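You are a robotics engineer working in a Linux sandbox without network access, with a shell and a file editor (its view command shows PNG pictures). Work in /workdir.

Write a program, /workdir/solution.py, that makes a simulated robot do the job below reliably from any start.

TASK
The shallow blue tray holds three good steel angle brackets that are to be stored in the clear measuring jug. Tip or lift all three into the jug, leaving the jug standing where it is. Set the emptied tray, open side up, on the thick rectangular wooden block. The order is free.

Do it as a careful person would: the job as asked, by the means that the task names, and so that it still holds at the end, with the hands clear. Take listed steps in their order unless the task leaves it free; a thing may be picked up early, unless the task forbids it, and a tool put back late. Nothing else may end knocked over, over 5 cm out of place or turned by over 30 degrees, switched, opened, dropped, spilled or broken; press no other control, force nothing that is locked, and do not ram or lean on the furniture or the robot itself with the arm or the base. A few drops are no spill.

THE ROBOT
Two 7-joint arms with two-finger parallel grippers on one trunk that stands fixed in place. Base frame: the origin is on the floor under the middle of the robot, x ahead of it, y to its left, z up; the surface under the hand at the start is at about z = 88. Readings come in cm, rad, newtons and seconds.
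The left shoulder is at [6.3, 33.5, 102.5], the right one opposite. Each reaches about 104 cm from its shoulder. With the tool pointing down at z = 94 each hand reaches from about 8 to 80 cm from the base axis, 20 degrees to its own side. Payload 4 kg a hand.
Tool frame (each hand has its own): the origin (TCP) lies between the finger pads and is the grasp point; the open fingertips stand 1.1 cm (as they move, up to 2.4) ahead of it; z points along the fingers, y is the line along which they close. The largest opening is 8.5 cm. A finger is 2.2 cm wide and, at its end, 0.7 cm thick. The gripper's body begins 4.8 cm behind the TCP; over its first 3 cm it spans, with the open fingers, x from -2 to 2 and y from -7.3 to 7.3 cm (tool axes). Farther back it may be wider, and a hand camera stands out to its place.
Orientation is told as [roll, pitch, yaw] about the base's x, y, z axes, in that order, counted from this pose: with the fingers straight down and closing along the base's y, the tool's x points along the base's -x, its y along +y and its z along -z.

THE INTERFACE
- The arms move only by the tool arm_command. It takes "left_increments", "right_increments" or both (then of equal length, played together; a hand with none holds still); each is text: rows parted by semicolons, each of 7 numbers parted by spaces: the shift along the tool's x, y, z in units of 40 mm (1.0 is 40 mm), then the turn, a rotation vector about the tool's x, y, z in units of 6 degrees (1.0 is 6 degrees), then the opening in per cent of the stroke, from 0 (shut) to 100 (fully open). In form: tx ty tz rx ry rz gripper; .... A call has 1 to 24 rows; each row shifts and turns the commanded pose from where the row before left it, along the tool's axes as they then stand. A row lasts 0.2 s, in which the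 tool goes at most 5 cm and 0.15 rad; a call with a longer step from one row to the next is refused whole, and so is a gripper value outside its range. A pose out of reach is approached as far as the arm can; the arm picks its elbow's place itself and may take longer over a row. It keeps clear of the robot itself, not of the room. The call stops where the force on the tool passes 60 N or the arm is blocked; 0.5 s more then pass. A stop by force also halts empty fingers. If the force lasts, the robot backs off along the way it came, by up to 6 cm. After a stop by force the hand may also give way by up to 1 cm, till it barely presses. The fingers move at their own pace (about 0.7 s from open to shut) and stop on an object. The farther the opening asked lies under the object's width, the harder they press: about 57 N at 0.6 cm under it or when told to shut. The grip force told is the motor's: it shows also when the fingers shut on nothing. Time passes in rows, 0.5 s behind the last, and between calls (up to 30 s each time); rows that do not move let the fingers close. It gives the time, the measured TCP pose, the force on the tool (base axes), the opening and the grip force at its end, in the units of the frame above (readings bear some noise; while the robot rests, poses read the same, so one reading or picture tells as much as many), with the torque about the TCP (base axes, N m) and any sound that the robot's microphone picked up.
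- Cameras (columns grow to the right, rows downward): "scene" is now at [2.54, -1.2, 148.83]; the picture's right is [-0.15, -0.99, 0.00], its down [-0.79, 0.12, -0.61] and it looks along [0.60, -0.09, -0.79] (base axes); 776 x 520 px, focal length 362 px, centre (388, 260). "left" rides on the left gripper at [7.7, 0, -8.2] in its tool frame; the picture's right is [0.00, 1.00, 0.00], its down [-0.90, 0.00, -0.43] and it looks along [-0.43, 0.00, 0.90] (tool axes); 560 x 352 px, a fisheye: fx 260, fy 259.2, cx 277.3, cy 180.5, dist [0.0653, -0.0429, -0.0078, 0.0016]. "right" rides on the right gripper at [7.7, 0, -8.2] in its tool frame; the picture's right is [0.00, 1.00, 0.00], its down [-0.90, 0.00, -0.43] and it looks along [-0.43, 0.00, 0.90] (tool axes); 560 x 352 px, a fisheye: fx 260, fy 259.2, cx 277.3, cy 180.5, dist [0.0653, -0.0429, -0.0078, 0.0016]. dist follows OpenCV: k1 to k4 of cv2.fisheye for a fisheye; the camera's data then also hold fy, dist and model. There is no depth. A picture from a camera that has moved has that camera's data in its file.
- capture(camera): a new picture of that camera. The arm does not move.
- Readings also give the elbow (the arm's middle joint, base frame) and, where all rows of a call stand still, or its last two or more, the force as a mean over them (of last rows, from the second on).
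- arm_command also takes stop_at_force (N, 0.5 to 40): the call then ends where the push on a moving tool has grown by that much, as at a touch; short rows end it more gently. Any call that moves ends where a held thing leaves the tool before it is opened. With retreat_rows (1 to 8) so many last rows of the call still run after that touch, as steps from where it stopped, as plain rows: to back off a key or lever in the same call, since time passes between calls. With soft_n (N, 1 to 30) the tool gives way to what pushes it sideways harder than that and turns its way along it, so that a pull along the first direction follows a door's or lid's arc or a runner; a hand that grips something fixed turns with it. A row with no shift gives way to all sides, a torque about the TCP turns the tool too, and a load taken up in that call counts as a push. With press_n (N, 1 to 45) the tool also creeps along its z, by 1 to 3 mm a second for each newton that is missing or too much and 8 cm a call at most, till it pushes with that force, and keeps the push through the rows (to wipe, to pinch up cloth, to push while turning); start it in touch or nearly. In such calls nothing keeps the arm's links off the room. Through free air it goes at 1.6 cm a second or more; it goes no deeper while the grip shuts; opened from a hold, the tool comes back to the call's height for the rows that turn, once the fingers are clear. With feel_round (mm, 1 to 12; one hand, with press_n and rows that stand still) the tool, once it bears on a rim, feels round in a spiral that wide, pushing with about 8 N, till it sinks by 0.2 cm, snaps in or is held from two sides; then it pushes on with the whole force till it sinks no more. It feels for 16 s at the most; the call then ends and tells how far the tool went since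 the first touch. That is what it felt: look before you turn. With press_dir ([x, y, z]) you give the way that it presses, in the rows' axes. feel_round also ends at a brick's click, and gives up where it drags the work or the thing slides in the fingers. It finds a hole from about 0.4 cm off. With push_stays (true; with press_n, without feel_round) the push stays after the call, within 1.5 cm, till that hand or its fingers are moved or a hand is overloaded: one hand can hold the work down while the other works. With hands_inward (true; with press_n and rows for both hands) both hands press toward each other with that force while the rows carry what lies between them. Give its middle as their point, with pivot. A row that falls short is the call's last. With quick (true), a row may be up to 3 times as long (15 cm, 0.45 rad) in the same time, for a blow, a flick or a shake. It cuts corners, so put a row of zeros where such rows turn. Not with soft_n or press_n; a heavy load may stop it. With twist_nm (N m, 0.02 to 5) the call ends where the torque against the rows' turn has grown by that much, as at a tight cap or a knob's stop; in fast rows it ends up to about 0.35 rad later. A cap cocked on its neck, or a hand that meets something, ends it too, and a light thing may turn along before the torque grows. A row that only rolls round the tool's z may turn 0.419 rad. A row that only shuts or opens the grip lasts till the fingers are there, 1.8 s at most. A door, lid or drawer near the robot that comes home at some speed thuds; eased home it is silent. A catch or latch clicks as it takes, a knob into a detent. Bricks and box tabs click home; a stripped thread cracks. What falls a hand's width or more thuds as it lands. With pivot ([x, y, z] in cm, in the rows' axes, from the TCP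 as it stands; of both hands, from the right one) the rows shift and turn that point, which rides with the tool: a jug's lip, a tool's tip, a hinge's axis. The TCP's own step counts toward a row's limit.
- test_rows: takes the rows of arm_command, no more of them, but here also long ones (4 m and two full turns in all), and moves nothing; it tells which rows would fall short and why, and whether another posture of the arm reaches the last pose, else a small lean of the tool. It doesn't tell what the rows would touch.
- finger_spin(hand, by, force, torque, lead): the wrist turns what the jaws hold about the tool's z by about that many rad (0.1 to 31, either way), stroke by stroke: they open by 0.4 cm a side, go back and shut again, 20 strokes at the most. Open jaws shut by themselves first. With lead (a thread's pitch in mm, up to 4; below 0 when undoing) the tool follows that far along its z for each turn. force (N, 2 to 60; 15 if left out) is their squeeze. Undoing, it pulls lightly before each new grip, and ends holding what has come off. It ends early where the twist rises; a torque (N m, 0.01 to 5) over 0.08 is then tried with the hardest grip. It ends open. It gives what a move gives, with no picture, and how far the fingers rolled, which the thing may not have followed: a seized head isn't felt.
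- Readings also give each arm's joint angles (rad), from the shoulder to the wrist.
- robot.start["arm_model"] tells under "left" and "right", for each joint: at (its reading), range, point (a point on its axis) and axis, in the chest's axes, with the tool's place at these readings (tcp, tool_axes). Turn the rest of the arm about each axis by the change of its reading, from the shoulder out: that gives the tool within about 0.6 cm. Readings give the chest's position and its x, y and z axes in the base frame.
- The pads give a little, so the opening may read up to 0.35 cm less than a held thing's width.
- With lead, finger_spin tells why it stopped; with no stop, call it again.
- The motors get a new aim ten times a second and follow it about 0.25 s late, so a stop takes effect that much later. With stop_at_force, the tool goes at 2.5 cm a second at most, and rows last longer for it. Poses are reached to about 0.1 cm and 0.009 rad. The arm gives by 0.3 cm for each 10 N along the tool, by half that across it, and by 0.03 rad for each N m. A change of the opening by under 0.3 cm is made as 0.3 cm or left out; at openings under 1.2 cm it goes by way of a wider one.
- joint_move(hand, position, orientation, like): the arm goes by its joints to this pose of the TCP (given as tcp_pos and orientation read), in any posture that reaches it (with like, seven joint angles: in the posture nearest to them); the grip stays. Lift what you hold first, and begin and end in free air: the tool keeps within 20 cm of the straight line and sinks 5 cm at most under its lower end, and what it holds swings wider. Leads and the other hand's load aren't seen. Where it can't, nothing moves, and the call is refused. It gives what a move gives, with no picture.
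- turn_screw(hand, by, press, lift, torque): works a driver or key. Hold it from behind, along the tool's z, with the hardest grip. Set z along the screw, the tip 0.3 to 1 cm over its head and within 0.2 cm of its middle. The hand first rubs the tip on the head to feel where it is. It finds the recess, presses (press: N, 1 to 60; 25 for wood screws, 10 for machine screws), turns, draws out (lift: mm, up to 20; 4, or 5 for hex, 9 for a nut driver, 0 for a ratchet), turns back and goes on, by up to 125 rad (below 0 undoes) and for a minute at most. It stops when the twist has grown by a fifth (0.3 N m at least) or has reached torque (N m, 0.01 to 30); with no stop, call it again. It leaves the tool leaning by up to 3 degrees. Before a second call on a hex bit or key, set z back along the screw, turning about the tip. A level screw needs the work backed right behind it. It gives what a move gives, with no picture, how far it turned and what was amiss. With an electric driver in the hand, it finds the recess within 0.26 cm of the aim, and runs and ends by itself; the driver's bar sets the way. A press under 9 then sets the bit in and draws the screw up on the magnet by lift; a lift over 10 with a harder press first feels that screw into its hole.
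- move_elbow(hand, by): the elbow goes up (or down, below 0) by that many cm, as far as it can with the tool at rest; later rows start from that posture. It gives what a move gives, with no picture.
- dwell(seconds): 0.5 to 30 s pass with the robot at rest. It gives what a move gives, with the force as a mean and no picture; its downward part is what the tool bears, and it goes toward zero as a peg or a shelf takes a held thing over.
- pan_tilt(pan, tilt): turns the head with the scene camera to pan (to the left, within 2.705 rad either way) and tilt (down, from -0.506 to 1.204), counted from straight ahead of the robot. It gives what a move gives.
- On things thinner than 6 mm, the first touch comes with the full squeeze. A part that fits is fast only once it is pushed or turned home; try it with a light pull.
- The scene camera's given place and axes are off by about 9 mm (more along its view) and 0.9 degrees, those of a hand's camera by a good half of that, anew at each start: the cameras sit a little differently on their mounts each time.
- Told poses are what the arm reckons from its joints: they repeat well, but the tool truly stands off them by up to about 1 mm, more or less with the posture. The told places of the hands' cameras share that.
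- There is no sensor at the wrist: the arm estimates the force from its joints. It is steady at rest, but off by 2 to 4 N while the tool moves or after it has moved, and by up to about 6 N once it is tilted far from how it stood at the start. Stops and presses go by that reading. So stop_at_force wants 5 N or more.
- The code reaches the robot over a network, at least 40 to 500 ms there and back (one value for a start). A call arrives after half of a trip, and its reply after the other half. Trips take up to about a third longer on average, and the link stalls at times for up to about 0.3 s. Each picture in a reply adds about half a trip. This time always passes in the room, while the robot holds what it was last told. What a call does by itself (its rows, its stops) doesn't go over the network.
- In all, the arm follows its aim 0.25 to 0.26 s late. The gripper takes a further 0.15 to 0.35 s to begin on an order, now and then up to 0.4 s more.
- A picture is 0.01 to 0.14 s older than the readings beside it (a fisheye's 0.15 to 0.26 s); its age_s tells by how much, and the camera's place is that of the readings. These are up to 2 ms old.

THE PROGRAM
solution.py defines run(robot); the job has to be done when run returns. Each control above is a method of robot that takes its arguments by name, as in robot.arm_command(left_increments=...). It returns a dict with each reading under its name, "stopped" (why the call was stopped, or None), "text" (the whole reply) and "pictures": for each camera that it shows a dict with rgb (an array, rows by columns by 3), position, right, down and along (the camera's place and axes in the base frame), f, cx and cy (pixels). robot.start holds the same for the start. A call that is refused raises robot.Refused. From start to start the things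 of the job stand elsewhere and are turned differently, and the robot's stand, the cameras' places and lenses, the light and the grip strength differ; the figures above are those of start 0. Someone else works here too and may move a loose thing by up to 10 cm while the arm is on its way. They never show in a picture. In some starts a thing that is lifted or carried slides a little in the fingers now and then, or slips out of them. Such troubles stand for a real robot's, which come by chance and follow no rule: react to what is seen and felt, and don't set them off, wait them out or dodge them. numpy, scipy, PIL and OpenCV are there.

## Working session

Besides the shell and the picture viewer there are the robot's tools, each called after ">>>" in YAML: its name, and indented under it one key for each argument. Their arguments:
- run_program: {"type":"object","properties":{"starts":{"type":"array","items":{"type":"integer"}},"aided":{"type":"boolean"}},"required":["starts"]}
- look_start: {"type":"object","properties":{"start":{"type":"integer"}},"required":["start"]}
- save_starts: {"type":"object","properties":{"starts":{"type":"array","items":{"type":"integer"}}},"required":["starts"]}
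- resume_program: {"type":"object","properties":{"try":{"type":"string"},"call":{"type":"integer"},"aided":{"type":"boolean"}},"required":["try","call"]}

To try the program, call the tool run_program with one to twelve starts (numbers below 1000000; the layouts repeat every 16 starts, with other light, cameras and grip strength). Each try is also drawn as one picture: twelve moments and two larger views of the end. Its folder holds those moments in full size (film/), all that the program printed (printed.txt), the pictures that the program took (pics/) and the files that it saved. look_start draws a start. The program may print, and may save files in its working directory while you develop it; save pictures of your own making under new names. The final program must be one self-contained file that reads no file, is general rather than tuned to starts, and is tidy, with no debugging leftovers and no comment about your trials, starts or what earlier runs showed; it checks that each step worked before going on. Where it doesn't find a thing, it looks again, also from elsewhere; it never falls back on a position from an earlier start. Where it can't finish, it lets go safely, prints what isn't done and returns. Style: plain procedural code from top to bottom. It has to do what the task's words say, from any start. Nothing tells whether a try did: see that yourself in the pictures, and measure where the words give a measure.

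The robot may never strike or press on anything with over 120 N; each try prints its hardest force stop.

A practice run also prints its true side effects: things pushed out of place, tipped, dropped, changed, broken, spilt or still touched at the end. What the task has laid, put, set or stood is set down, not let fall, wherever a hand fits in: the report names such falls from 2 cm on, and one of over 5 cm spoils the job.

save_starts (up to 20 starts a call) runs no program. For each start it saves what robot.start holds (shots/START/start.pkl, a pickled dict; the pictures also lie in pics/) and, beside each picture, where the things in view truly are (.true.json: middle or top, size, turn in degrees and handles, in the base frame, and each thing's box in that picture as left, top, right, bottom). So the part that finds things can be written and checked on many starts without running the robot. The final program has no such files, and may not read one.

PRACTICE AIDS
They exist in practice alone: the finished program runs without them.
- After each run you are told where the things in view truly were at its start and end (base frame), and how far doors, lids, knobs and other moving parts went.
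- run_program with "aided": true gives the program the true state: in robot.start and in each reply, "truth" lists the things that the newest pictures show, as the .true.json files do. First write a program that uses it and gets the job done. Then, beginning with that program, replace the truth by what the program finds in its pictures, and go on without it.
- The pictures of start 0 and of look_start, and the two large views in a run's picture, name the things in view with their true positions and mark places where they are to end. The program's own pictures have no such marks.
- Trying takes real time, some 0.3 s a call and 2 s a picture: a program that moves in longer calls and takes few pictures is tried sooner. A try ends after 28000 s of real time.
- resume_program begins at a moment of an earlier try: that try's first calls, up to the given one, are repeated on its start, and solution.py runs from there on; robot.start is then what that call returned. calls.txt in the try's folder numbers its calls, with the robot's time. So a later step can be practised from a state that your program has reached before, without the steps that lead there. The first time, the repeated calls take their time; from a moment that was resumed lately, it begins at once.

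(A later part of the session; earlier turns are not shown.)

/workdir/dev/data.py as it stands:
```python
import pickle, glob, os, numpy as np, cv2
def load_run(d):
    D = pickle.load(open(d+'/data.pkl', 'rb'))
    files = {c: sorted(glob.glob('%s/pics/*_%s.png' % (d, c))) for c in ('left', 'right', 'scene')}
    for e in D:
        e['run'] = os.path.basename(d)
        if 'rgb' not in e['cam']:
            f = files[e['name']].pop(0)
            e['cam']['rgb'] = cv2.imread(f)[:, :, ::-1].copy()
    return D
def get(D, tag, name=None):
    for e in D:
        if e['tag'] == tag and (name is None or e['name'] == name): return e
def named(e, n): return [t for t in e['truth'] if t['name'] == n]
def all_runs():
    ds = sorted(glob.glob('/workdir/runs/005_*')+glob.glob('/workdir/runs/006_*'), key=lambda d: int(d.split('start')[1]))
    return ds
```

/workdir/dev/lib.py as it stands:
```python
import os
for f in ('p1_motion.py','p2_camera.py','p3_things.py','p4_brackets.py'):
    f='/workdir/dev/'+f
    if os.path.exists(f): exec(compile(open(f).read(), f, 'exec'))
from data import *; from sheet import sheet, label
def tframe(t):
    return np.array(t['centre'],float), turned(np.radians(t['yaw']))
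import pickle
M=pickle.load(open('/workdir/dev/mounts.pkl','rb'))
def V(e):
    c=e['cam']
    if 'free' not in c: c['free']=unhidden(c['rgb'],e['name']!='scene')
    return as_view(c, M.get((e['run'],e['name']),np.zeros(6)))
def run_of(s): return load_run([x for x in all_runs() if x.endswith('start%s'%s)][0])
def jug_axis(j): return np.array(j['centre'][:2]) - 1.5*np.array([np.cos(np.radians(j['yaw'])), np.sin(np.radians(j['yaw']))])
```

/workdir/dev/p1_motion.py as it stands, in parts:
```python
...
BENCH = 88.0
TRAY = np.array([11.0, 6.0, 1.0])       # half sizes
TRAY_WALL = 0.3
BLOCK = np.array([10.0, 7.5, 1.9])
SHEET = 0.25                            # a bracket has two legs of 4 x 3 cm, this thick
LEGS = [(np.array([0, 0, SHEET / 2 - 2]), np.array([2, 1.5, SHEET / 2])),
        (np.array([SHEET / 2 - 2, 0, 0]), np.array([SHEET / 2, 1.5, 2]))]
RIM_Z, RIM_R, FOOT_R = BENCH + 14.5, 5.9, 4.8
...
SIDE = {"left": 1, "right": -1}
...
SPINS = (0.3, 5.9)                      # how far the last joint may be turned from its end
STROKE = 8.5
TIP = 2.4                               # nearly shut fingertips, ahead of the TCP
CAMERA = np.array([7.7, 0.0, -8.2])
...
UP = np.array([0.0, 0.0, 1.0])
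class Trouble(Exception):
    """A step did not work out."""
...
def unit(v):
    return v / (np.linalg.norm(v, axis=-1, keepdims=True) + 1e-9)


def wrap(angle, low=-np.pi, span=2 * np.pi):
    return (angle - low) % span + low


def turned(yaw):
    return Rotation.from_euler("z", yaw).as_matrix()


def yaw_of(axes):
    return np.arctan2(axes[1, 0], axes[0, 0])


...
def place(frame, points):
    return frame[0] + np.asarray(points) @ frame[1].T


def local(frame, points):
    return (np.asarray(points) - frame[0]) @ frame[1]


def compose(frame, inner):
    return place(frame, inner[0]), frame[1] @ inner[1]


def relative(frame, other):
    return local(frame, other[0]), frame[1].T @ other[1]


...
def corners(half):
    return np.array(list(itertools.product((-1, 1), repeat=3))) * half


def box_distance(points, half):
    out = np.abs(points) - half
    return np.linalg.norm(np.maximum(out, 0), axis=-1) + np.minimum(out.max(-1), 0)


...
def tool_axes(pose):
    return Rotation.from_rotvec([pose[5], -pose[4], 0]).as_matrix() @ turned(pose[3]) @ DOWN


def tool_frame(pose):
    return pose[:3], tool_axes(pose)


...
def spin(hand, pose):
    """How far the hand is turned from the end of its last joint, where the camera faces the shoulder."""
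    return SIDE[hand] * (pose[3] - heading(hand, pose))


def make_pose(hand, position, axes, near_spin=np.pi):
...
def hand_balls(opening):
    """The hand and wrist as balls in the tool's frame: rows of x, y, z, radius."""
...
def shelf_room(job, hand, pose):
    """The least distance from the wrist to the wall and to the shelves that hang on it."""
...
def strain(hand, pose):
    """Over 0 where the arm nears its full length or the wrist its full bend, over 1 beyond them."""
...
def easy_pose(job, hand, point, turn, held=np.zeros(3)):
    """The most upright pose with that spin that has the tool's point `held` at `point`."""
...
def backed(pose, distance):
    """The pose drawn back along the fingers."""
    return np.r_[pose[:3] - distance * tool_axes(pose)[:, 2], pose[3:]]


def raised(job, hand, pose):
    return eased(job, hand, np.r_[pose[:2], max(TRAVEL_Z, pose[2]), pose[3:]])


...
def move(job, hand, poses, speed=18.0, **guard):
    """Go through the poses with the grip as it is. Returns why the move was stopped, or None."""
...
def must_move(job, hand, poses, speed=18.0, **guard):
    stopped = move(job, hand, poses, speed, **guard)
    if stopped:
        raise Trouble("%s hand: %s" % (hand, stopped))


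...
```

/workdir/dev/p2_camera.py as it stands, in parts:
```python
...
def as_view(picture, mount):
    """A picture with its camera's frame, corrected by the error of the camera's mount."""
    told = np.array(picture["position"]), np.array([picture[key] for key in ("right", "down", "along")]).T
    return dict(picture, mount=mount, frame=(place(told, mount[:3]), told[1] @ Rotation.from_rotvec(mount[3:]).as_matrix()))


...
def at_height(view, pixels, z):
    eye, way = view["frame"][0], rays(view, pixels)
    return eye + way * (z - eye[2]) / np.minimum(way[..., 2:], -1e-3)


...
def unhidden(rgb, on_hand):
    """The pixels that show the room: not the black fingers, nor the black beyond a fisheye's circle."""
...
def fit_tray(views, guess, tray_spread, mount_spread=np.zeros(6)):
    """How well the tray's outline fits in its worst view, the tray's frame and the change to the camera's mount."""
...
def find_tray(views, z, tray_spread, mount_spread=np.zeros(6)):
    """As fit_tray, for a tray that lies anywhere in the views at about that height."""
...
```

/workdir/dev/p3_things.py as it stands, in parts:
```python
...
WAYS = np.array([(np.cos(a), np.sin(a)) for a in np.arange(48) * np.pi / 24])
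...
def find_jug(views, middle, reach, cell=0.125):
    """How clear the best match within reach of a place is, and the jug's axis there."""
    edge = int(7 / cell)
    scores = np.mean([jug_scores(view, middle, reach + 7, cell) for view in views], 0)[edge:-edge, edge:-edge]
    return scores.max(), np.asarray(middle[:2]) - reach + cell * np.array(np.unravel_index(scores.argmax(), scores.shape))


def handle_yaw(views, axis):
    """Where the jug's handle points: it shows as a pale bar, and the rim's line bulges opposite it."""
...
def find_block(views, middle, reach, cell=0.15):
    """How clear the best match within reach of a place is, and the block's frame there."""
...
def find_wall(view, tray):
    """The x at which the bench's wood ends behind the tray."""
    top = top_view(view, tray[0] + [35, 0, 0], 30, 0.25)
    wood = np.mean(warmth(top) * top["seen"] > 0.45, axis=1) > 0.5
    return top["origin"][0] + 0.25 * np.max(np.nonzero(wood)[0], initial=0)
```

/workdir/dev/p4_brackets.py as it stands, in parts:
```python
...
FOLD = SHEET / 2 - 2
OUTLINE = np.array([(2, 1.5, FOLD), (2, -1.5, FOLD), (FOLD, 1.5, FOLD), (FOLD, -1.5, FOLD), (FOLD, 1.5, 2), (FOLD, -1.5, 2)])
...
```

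```bash
cd /workdir/dev; cat > p5_plan.py <<'E'


# ---------------------------------------------------------------- room for the hand

def jug_distance(jug, points):
    at, height = local(jug, points), RIM_Z - BENCH
    aside = np.linalg.norm(at[..., :2], axis=-1) - np.interp(at[..., 2], [0, height], [FOOT_R, RIM_R])
    return np.min([np.hypot(aside, np.maximum(at[..., 2] - height, 0)) - 0.15,
                   box_distance(at - [8.2, 0, 8.3], [2.2, 1.5, 5.4]),
                   box_distance(at - [-6.5, 0, 13.0], [0.6, 1.2, 1.5])], axis=0)


def tray_distance(tray, points):
    at = local(tray, points)
    hollow = box_distance(at - [0, 0, 20 - TRAY[2] + TRAY_WALL], np.r_[TRAY[:2] - TRAY_WALL, 20])
    return np.maximum(box_distance(at, TRAY), -hollow)


def bracket_distance(bracket, points):
    return np.min([box_distance(local(bracket, points) - middle, half) for middle, half in LEGS], axis=0)


def swept(poses, balls):
    """The balls' middles at each of the poses."""
    return np.array([place(tool_frame(pose), balls[:, :3]) for pose in poses])


def room(job, points, radii, brackets=()):
    """The least distance from balls to the jug, the block, the wall and these brackets."""
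    distances = [jug_distance(job["jug"], points), box_distance(local(job["block"], points), BLOCK),
                 job["wall"] - points[..., 0]] + [bracket_distance(bracket, points) for bracket in brackets]
    return (np.min(distances, axis=0) - radii).min()


def at_ease(job, hand, pose):
    return SPINS[0] <= spin(hand, pose) <= SPINS[1] and strain(hand, pose) < 0.5 and shelf_room(job, hand, pose) > 2


# ---------------------------------------------------------------- how to take hold

# Where a bracket is gripped, along which of its axes the fingers close, how thick it is there, and the openings.
GRIPS = [((0.4, 0, FOLD), 2, SHEET, (2.2, 1.4)), ((FOLD, 0, 0.4), 0, SHEET, (2.2, 1.4)),
         ((-1.0, 0, -1.0), 1, 3.0, (4.8, 4.0)), ((0.2, 0, FOLD), 1, 3.0, (4.8, 4.0)), ((FOLD, 0, 0.2), 1, 3.0, (4.8, 4.0))]
LEANS = [np.zeros(2)] + [lean * way for lean in (0.15, 0.3, 0.45, 0.6, 0.8) for way in WAYS[::3]]


def bracket_grasps(job, bracket, others):
    """The ways for the left hand to take a bracket without touching anything else, each with its merit."""
    grasps = []
    for (point, axis, width, openings), lean, sign in itertools.product(GRIPS, LEANS, (1, -1)):
        along, closing = tool_axes(np.r_[0, 0, 0, 0, lean])[:, 2], sign * bracket[1][:, axis]
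        skew = abs(along @ closing)
        if skew > 0.32:
            continue
        closing = unit(closing - along * (along @ closing))
        pose = make_pose("left", place(bracket, point) - (TIP - 0.6) * along,
                         np.c_[np.cross(closing, along), closing, along])
        if not at_ease(job, "left", pose):
            continue
        for opening in openings:
            balls = hand_balls(opening)
            points = swept([backed(pose, distance) for distance in (0, 0.7, 1.5, 3, 6)], balls)
            own = (bracket_distance(bracket, points) - balls[:, 3]).min()
            free = min(room(job, points, balls[:, 3], others), (tray_distance(job["tray"], points) - balls[:, 3]).min())
            if min(own, free, (points[..., 2] - balls[:, 3]).min() - BENCH - 0.2) < 0.05:
                continue
            tried = sum(np.linalg.norm((pose - other) / [1, 1, 1, 0.5, 0.25, 0.25]) < 1 for other in job["tried"])
            merit = (2.5 * min(free, 0.8) + 1.5 * min(own, 0.7) - np.linalg.norm(lean) - 2.5 * skew - 0.6 * (width > 1)
                     - 0.08 * abs(spin("left", pose) - 1.5) - 0.4 * max(strain("left", pose), 0) - 1.5 * tried)
            grasps.append({"merit": merit, "pose": pose, "opening": opening, "width": width, "bracket": bracket})
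    return grasps


def choose_grasp(job, brackets):
    """The best grasp on any of the brackets that the arm can get to, with the way down to it."""
    grasps = [grasp for one in brackets
              for grasp in bracket_grasps(job, one, [other for other in brackets if other is not one])]
    for grasp in sorted(grasps, key=lambda grasp: -grasp["merit"])[:25]:
        balls, near = hand_balls(grasp["opening"]), backed(grasp["pose"], 6)
        for start in (near, backed(near, 10)):
            way = [raised(job, "left", start), near, grasp["pose"]]
            clear = room(job, swept(np.linspace(way[0], near, 8), balls), balls[:, 3]) > 0.5
            if clear and in_reach(job, "left", way):
                return dict(grasp, way=way)
    raise Trouble("no way found to take a bracket")


def way_into_jug(job, grasp):
    """A pose over the jug and one in its mouth, for the bracket as it sits in the fingers."""
    load = place(relative(tool_frame(grasp["pose"]), grasp["bracket"]), OUTLINE)
    middle = (load.min(0) + load.max(0)) / 2 * [0.7, 0.7, 1]
    balls = np.vstack([hand_balls(grasp["width"] + 1.2), np.c_[load, np.full(len(load), 0.2)]])
    shifts = np.array([(x, y, 0) for x in (-1.2, 0, 1.2) for y in (-1.2, 0, 1.2)])
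    ways = []
    for turn, depth in itertools.product(np.arange(0.4, 5.9, 0.45), (1.5, 3.0, 4.5)):
        way = np.array([easy_pose(job, "left", np.r_[job["jug"][0][:2], RIM_Z + up], turn, middle) for up in (5.5, -depth)])
        points = swept(np.linspace(*way, 8), balls) + shifts[:, None, None]
        rooms = (jug_distance(job["jug"], points) - balls[:, 3]).min((1, 2))
        merit = 3 * min(rooms.max(), 1.4) + 0.25 * depth - 0.15 * abs(turn - spin("left", pose_now(job, "left")))
        ways.append((merit - 2 * np.linalg.norm(way[0, 4:]), way + np.r_[shifts[rooms.argmax()], 0, 0, 0]))
    for _, way in sorted(ways, key=lambda one: -one[0])[:12]:
        if in_reach(job, "left", way):
            return way
    raise Trouble("no way found into the jug")


def carry_poses(tray, hold, goal, turn, near_spin):
    """The right hand's poses that lift the tray, turn it level on its way and end 2 cm over its goal."""
    lifted = np.r_[tray[0][:2], max(goal[2] + 2, tray[0][2])]
    upright = Rotation.from_matrix(turned(yaw_of(tray[1])) @ tray[1].T).as_rotvec()
    frames = [(tray[0] + (lifted - tray[0]) * s, Rotation.from_rotvec(upright * s).as_matrix() @ tray[1]) for s in (0, 1)]
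    count = int(max(np.linalg.norm(goal - lifted) / 1.6, abs(turn) / 0.05, 3))
    for s in (1 - np.cos(np.linspace(0, np.pi, count + 1)[1:])) / 2:
        yaw = yaw_of(tray[1]) + turn * np.clip((s - 0.05) / 0.8, 0, 1)
        frames.append((lifted + (goal + 2 * UP - lifted) * s, turned(yaw)))
    poses = []
    for frame in frames:
        poses.append(make_pose("right", *compose(frame, hold), near_spin))
        near_spin = spin("right", poses[-1])
    return poses


def tray_goal(job):
    """The tray's middle when it stands on the block, drawn from the wall if it would come near it."""
    goal = np.r_[job["block"][0][:2], BENCH + 2 * BLOCK[2] + TRAY[2]]
    goal[0] -= np.clip(place((goal, job["block"][1]), corners(TRAY))[:, 0].max() + 1.5 - job["wall"], 0, 1.5)
    return goal


def choose_tray_grasp(job):
    """Which wall the right hand pinches and how the tray is turned, so that both ends of the way have room."""
    tray, goal, balls, plans = job["tray"], tray_goal(job), hand_balls(2.0), []
    rim = np.array([(x, y, 0) for x in np.linspace(-1, 1, 9) for y in (-1, 0, 1)]) * TRAY
    least = wrap(yaw_of(job["block"][1]) - yaw_of(tray[1]), -np.pi / 2, np.pi)
    for out, lean, sign, turn in itertools.product(np.array([(1, 0, 0), (-1, 0, 0), (0, 1, 0), (0, -1, 0)]),
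                                                   np.arange(-6, 7) * 0.12, (1, -1), (least, least - np.copysign(np.pi, least))):
        along = np.sin(lean) * np.cross(UP, out) - np.cos(lean) * UP
        tips = out * (TRAY - TRAY_WALL / 2) + UP * (TRAY_WALL + 0.25 - TRAY[2] + 1.1 * abs(np.sin(lean))) + (along - along * UP)
        hold = tips - TIP * along, np.c_[np.cross(sign * out, along), sign * out, along]
        ends = [make_pose("right", *compose(frame, hold)) for frame in (tray, (goal + 2 * UP, turned(yaw_of(tray[1]) + turn)))]
        if not all(at_ease(job, "right", pose) for pose in ends):
            continue
        poses = carry_poses(tray, hold, goal, turn, np.pi)[::2]
        if not all(at_ease(job, "right", pose) for pose in poses):
            continue
        points = swept([backed(poses[0], distance) for distance in (4, 8, 14)] + poses, balls)
        load = np.array([place(tool_frame(pose), local(hold, rim)) for pose in poses[1:]])
        free = min(room(job, points, balls[:, 3]), jug_distance(job["jug"], load).min())
        beyond = max(goal[1] - 8 - (points[-1, :, 1] - balls[:, 3]).min(), 0)
        tried = sum(np.linalg.norm((poses[0] - other) / [2, 2, 2, 0.5, 0.3, 0.3]) < 1 for other in job["tried"])
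        merit = (min(free, 2.0) - 1.5 * abs(lean) - 0.9 * abs(out[0]) - 0.3 * abs(turn) - 0.2 * beyond - 1.5 * tried
                 - 0.05 * abs(spin("right", poses[0]) - 2) - max(strain("right", ends[1]), 0))
        if free > 0.4:
            plans.append((merit, poses, turn))
    for _, poses, turn in sorted(plans, key=lambda one: -one[0])[:20]:
        way = [raised(job, "right", backed(poses[0], 10)), backed(poses[0], 6), poses[0]]
        if in_reach(job, "right", way + poses[1::len(poses) // 8 + 1] + poses[-1:]):
            return way, turn
    raise Trouble("no way found to carry the tray onto the block")
E
sed -i "s/'p4_brackets.py')/'p4_brackets.py','p5_plan.py')/" lib.py
cat > t13.py <<'E'
from lib import *
import json,glob,time
def in_reach(*a): return True
def pose_now(job,hand): return np.array([46,0,110,0.5,0,0.])
def layout(s):
    t=json.load(open(glob.glob('/workdir/shots/%d/pics/*scene*.true.json'%s)[0]))
    t=t if isinstance(t,list) else t['things']
    g=lambda n:[x for x in t if x['name']==n]
    T=tframe(g('hinge tray')[0]); j=g('measuring jug')[0]
    return dict(tray=T,block=tframe(g('butcher block sample')[0]),jug=(np.r_[jug_axis(j),BENCH],turned(np.radians(j['yaw']))),wall=T[0][0]+35.3,tried=[]),[tframe(b) for b in g('angle bracket')]
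import lib; lib.in_reach=in_reach; lib.pose_now=pose_now
if __name__=='__main__':
  np.set_printoptions(precision=2,suppress=True,linewidth=200)
  for s in range(16):
    job,bs=layout(s); t0=time.time(); o=''
    while bs:
        g=choose_grasp(job,bs); bs=[b for b in bs if b is not g['bracket']]
        o+=' m%.1f o%.1f l%.2f s%.1f'%(g['merit'],g['opening'],np.linalg.norm(g['pose'][4:]),spin('left',g['pose']))
    t1=time.time(); w=way_into_jug(job,g); t2=time.time()
    way,turn=choose_tray_grasp(job)
    print(s,o,'| jug z %.1f %.1f lean %.2f %.2f'%(w[0,2],w[1,2],np.linalg.norm(w[0,4:]),np.linalg.norm(w[1,4:])),'| tray',way[2][:3]-job['tray'][0],way[2][4:],'turn %.2f'%turn,'%.1f %.1f %.1f'%(t1-t0,t2-t1,time.time()-t2))
E
python t13.py
```

```text
0  m3.0 o2.2 l0.00 s0.7 m3.0 o2.2 l0.00 s2.4 m3.0 o2.2 l0.00 s0.6 | jug z 110.1 103.1 lean 0.00 0.00 | tray [-5.85 -0.33  2.14] [-0.    0.24] turn -1.55 4.0 0.1 0.5
1  m3.0 o2.2 l0.00 s2.2 m3.0 o2.2 l0.00 s0.4 m1.8 o2.2 l0.60 s1.4 | jug z 110.4 101.9 lean 0.56 0.36 | tray [5.85 0.   1.95] [0. 0.] turn 1.03 2.7 0.2 1.3
2  m3.0 o2.2 l0.00 s2.1 m3.0 o2.2 l0.00 s2.2 m2.9 o2.2 l0.00 s3.3 | jug z 110.5 103.1 lean 0.44 0.00 | tray [-0.49 10.85  2.18] [0.36 0.  ] turn 0.16 4.4 0.2 0.2
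3  m3.0 o2.2 l0.00 s2.3 m1.4 o2.2 l0.15 s1.1 m1.2 o4.8 l0.30 s2.0 | jug z 109.7 102.9 lean 0.24 0.00 | tray [-5.85 -0.17  2.06] [-0.    0.12] turn -1.52 2.7 0.2 0.7
4  m3.0 o2.2 l0.00 s2.2 m3.0 o2.2 l0.00 s1.9 m1.1 o2.2 l0.00 s0.4 | jug z 110.5 103.1 lean 0.44 0.00 | tray [5.85 0.   1.95] [0. 0.] turn 1.36 3.8 0.2 0.7
5  m3.0 o2.2 l0.00 s2.0 m3.0 o2.2 l0.00 s0.7 m2.9 o2.2 l0.00 s2.9 | jug z 110.1 103.1 lean 0.00 0.00 | tray [-5.85 -0.    1.95] [0. 0.] turn -1.12 3.7 0.1 0.4
6  m3.0 o2.2 l0.00 s2.0 m1.4 o2.2 l0.15 s3.4 m1.2 o2.2 l0.15 s1.1 | jug z 110.1 103.1 lean 0.00 0.00 | tray [ 5.85 -0.17  2.06] [-0.    0.12] turn 1.03 3.8 0.1 0.6
7  m3.0 o2.2 l0.00 s2.2 m2.9 o2.2 l0.00 s3.3 m1.2 o2.2 l0.15 s1.7 | jug z 110.4 101.8 lean 0.56 0.32 | tray [5.85 0.   1.95] [0. 0.] turn 1.15 2.6 0.2 1.0
8  m3.0 o2.2 l0.00 s2.2 m2.6 o2.2 l0.00 s0.6 m2.5 o1.4 l0.15 s1.6 | jug z 110.5 101.7 lean 0.48 0.04 | tray [5.85 0.   1.95] [0. 0.] turn 0.09 3.2 0.2 0.9
9  m3.0 o2.2 l0.00 s2.1 m2.3 o2.2 l0.15 s1.7 m1.8 o1.4 l0.00 s1.9 | jug z 110.1 101.7 lean 0.56 0.32 | tray [-5.85 -0.    1.95] [0. 0.] turn -1.24 3.6 0.2 0.4
10  m2.9 o2.2 l0.00 s2.3 m2.8 o2.2 l0.15 s0.9 m1.2 o2.2 l0.15 s0.7 | jug z 109.5 102.9 lean 0.44 0.20 | tray [5.85 0.   1.95] [0. 0.] turn 0.45 2.9 0.2 0.9
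11  m3.0 o2.2 l0.00 s2.4 m1.8 o1.4 l0.00 s1.7 m1.2 o2.2 l0.15 s1.0 | jug z 109.8 103.1 lean 0.20 0.00 | tray [-5.85 -0.33  2.14] [-0.    0.24] turn -0.79 3.7 0.1 0.5
12  m3.0 o2.2 l0.00 s1.3 m3.0 o2.2 l0.00 s2.1 m2.9 o2.2 l0.00 s2.8 | jug z 110.1 103.1 lean 0.00 0.00 | tray [ 5.85 -0.17  2.06] [-0.    0.12] turn 0.82 3.7 0.1 0.8
13  m3.0 o2.2 l0.00 s2.2 m3.0 o2.2 l0.00 s0.7 m2.3 o2.2 l0.00 s0.7 | jug z 110.4 103.1 lean 0.24 0.00 | tray [5.85 0.   1.95] [0. 0.] turn -0.31 4.5 0.1 1.0
14  m3.0 o2.2 l0.00 s1.3 m3.0 o2.2 l0.00 s2.1 m2.8 o1.4 l0.00 s1.8 | jug z 109.5 103.0 lean 0.40 0.12 | tray [-5.85 -0.    1.95] [0. 0.] turn 0.52 3.3 0.2 0.5
15  m3.0 o2.2 l0.00 s2.1 m3.0 o2.2 l0.00 s2.2 m1.2 o2.2 l0.00 s1.0 | jug z 110.4 103.1 lean 0.32 0.00 | tray [5.85 0.33 2.14] [ 0.   -0.24] turn 1.13 4.1 0.1 0.6
```

```bash
cd /workdir/dev; python - <<'E'
s=open('p5_plan.py').read()
s=s.replace('''    for (point, axis, width, openings), lean, sign in itertools.product(GRIPS, LEANS, (1, -1)):''','''    for (point, axis, width, openings), lean, sign, depth in itertools.product(GRIPS, LEANS, (1, -1), (0.6, -0.1)):''')
s=s.replace("(TIP - 0.6) * along","(TIP - depth) * along")
s=s.replace('''            merit = (2.5 * min(free, 0.8) + 1.5 * min(own, 0.7) - np.linalg.norm(lean) - 2.5 * skew - 0.6 * (width > 1)
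                     - 0.08 * abs(spin("left", pose) - 1.5) - 0.4 * max(strain("left", pose), 0) - 1.5 * tried)''','''            merit = (2.5 * min(free, 0.7) + 1.5 * min(own, 0.7) + 0.5 * depth - np.linalg.norm(lean) - 2.5 * skew
                     - 0.6 * (width > 1) - 0.08 * abs(spin("left", pose) - 1.5) - 0.4 * max(strain("left", pose), 0)
                     - 1.5 * tried)''')
open('p5_plan.py','w').write(s)
E
python t13.py | cut -d'|' -f1,3 | sed 's/|.*turn//'
cat > p6_main.py <<'E'


# ---------------------------------------------------------------- looking

HEAD_POSES = [(0.0, 0.85), (0.35, 0.8), (-0.35, 0.8), (0.0, 1.05)]
LOOKS = [(0.5, 0.4), (1.8, 0.15), (3.1, 0.35)]      # a hand's spin, and how far ahead of the camera the thing lies
ON_BENCH = np.array([5, 5, 0.03, 0.002, 0.002, 0.5])   # how far a tray may be from a guess: place and turn
ANYHOW = np.array([5, 5, 2.5, 0.15, 0.15, 0.5])
MOUNT_ERROR = np.array([0.45, 0.45, 0.7, 0.009, 0.009, 0.009])
CLEAR_BRACKET, CLEAR_JUG, CLEAR_BLOCK, CLEAR_TRAY = 0.4, 0.52, 0.8, 0.7


def look(job, camera):
    picture = job["robot"].capture(camera=camera)["pictures"][camera]
    return as_view(dict(picture, free=unhidden(picture["rgb"], camera != "scene")), job["mount"][camera])


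def look_from_head(job, pan, tilt):
    job["reading"] = job["robot"].pan_tilt(pan=pan, tilt=tilt)
    return look(job, "scene")


def look_at(job, hand, point, turn, ahead=0.3, distance=27.0):
    """Bring a hand's camera over a point, with the whole hand higher than the jug, and take a picture."""
    balls, way = hand_balls(STROKE), np.array([-np.sin(ahead), 0, np.cos(ahead)])
    for length in np.arange(distance, 50, 1.5):
        pose = easy_pose(job, hand, point, turn, CAMERA + length * way)
        if (swept([pose], balls)[..., 2] - balls[:, 3]).min() > RIM_Z + 3.5:
            break
    if job["opening"][hand] > 0:
        job["opening"][hand] = STROKE
    if move(job, hand, [pose], 22.0) not in (None, FELL_SHORT):
        raise Trouble("%s hand: %s" % (hand, job["reading"]["stopped"]))
    return look(job, hand)


def look_round(job, hand, point):
    """Three pictures of a point from different sides, beginning with the nearer end of the hand's turn."""
    looks = LOOKS if spin(hand, pose_now(job, hand)) < LOOKS[1][0] else LOOKS[::-1]
    return [look_at(job, hand, point, turn, ahead) for turn, ahead in looks]


def park(job, hand):
    """Take a hand out of the head camera's view, with its elbow up."""
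    pose = np.array([36, 52 * SIDE[hand], 123, SIDE[hand] * 1.1, 0, 0])
    if np.linalg.norm(pose_now(job, hand) - pose) < 0.5:
        return
    must_move(job, hand, [np.r_[(pose_now(job, hand)[:2] + pose[:2]) / 2 - [5, 0], pose[2:]], pose], 22.0)
    if job["reading"][hand + "_joint angles"][1] < 0:
        job["reading"] = job["robot"].joint_move(hand=hand, position=pose[:3].tolist(), orientation=[0, 0, pose[3]],
                                                 like=[-0.3, 0.1, 0.25, 1.25, 0, 1.8, 2.5])


def survey(job, thing):
    """Find a thing with the head camera, turning the head if it doesn't show."""
    for hand in SIDE:
        park(job, hand)
    for pan, tilt in HEAD_POSES:
        view = look_from_head(job, pan, tilt)
        middle = at_height(view, [view["cx"], view["cy"]], BENCH)
        if thing == "tray":
            score, frame, _ = find_tray([view], BENCH + TRAY[2], ON_BENCH, 1.5 * MOUNT_ERROR)
            found = score > CLEAR_TRAY
        elif thing == "jug":
            score, axis = find_jug([view], middle, 45, 0.22)
            frame, found = (np.r_[axis, BENCH], np.eye(3)), score > 0.42
        else:
            score, frame = find_block([view], middle, 45, 0.25)
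            found = score > CLEAR_BLOCK
        note(job, 'survey', thing, score, frame)  #DBG
        if found:
            job[thing] = frame
            return view
    raise Trouble("the %s is nowhere to be seen" % thing)


def study_tray(job, hand):
    """Measure the tray from three sides, and at the first time how the hand's camera sits; returns the pictures."""
    known = job["mount"][hand].any()
    for attempt in range(4):
        aim = job["tray"][0]
        views = look_round(job, hand, aim)
        score, tray, change = find_tray(views, aim[2], ANYHOW if known else ON_BENCH, MOUNT_ERROR * (not known))
        note(job, 'tray', score, tray, change)  #DBG
        if score > CLEAR_TRAY and np.linalg.norm(tray[0] - aim) < 5:
            job["tray"], job["mount"][hand] = tray, job["mount"][hand] + change
            return [as_view(view, job["mount"][hand]) for view in views]
        score, tray, _ = find_tray(views[-1:], aim[2], ANYHOW)
        if score > CLEAR_TRAY and attempt != 1:
            job["tray"] = tray
        else:
            survey(job, "tray")
    raise Trouble("the tray could not be measured")


def study_jug(job):
    """Measure the jug from straight above; returns the picture."""
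    for attempt, turn in enumerate((0.4, 1.5, 0.4, 1.5, 2.6)):
        if attempt == 2:
            survey(job, "jug")
        aim = job["jug"][0]
        view = look_at(job, "left", np.r_[aim[:2], RIM_Z], turn, 0.3, 22.0)
        score, axis = find_jug([view], aim, 13)
        note(job, 'jug', score, axis)  #DBG
        if score > CLEAR_JUG:
            job["jug"] = np.r_[axis, BENCH], turned(handle_yaw([view], axis))
            if np.linalg.norm(axis - aim[:2]) < 4:
                return view
    raise Trouble("the jug could not be measured")


def get_bearings(job):
    """Find the tray, the jug, the block and the wall, and learn how the cameras sit."""
    view = survey(job, "tray")
    job["wall"] = find_wall(view, job["tray"]) - 2
    views = study_tray(job, "left")
    score, _, change = fit_tray([view], job["tray"], np.zeros(6), 1.5 * MOUNT_ERROR)
    if score > CLEAR_TRAY:
        job["mount"]["scene"] = change
        job["wall"] = find_wall(as_view(view, change), job["tray"])
    survey(job, "block")
    survey(job, "jug")
    job["at first"] = look_from_head(job, *HEAD_POSES[0])
    study_jug(job)
    note(job, 'wall', job["wall"])  #DBG
E
```

```text
0  m3.0 o2.2 l0.00 s0.7 m3.0 o2.2 l0.00 s2.4 m3.0 o2.2 l0.00 s0.6  -1.55 7.0 0.1 0.5
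1  m3.0 o2.2 l0.00 s2.2 m3.0 o2.2 l0.00 s0.4 m2.4 o2.2 l0.15 s1.6  1.03 4.9 0.2 1.0
2  m3.1 o2.2 l0.00 s2.1 m3.0 o2.2 l0.00 s2.2 m3.0 o2.2 l0.00 s3.3  0.16 8.2 0.2 0.2
3  m3.0 o2.2 l0.00 s2.3 m2.7 o2.2 l0.00 s1.2 m2.4 o2.2 l0.15 s0.5  -1.52 5.3 0.1 0.5
4  m3.1 o2.2 l0.00 s1.9 m3.0 o2.2 l0.00 s2.2 m2.7 o2.2 l0.00 s0.4  1.36 7.3 0.1 0.5
5  m3.1 o2.2 l0.00 s2.0 m3.0 o2.2 l0.00 s0.7 m3.0 o2.2 l0.00 s2.9  -1.12 7.0 0.1 0.4
6  m3.1 o2.2 l0.00 s2.0 m2.7 o2.2 l0.00 s1.1 m2.6 o2.2 l0.00 s3.3  1.03 7.2 0.1 0.6
7  m3.0 o2.2 l0.00 s2.2 m3.0 o2.2 l0.00 s3.3 m2.2 o2.2 l0.15 s1.7  1.15 4.8 0.2 1.2
8  m3.0 o2.2 l0.00 s2.2 m2.9 o2.2 l0.00 s0.6 m2.8 o1.4 l0.00 s1.5  0.09 6.6 0.2 0.8
9  m3.1 o2.2 l0.00 s2.1 m2.7 o2.2 l0.00 s1.8 m2.7 o2.2 l0.00 s1.9  -1.24 6.1 0.2 0.5
10  m2.9 o2.2 l0.00 s2.3 m2.8 o2.2 l0.15 s0.9 m2.7 o2.2 l0.00 s0.6  0.45 5.6 0.2 1.0
11  m3.0 o2.2 l0.00 s2.4 m2.7 o2.2 l0.00 s1.7 m2.7 o2.2 l0.00 s1.0  -0.79 6.7 0.1 0.5
12  m3.1 o2.2 l0.00 s1.3 m3.1 o2.2 l0.00 s2.1 m3.0 o2.2 l0.00 s2.8  0.82 6.9 0.1 0.7
13  m3.0 o2.2 l0.00 s2.2 m3.0 o2.2 l0.00 s0.7 m2.7 o2.2 l0.00 s0.7  -0.31 8.8 0.1 0.9
14  m3.1 o2.2 l0.00 s1.3 m3.1 o2.2 l0.00 s2.1 m3.0 o2.2 l0.00 s1.8  0.52 6.6 0.2 0.5
15  m3.0 o2.2 l0.00 s2.1 m3.0 o2.2 l0.00 s2.2 m2.7 o2.2 l0.00 s1.0  1.13 7.9 0.2 0.7
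```

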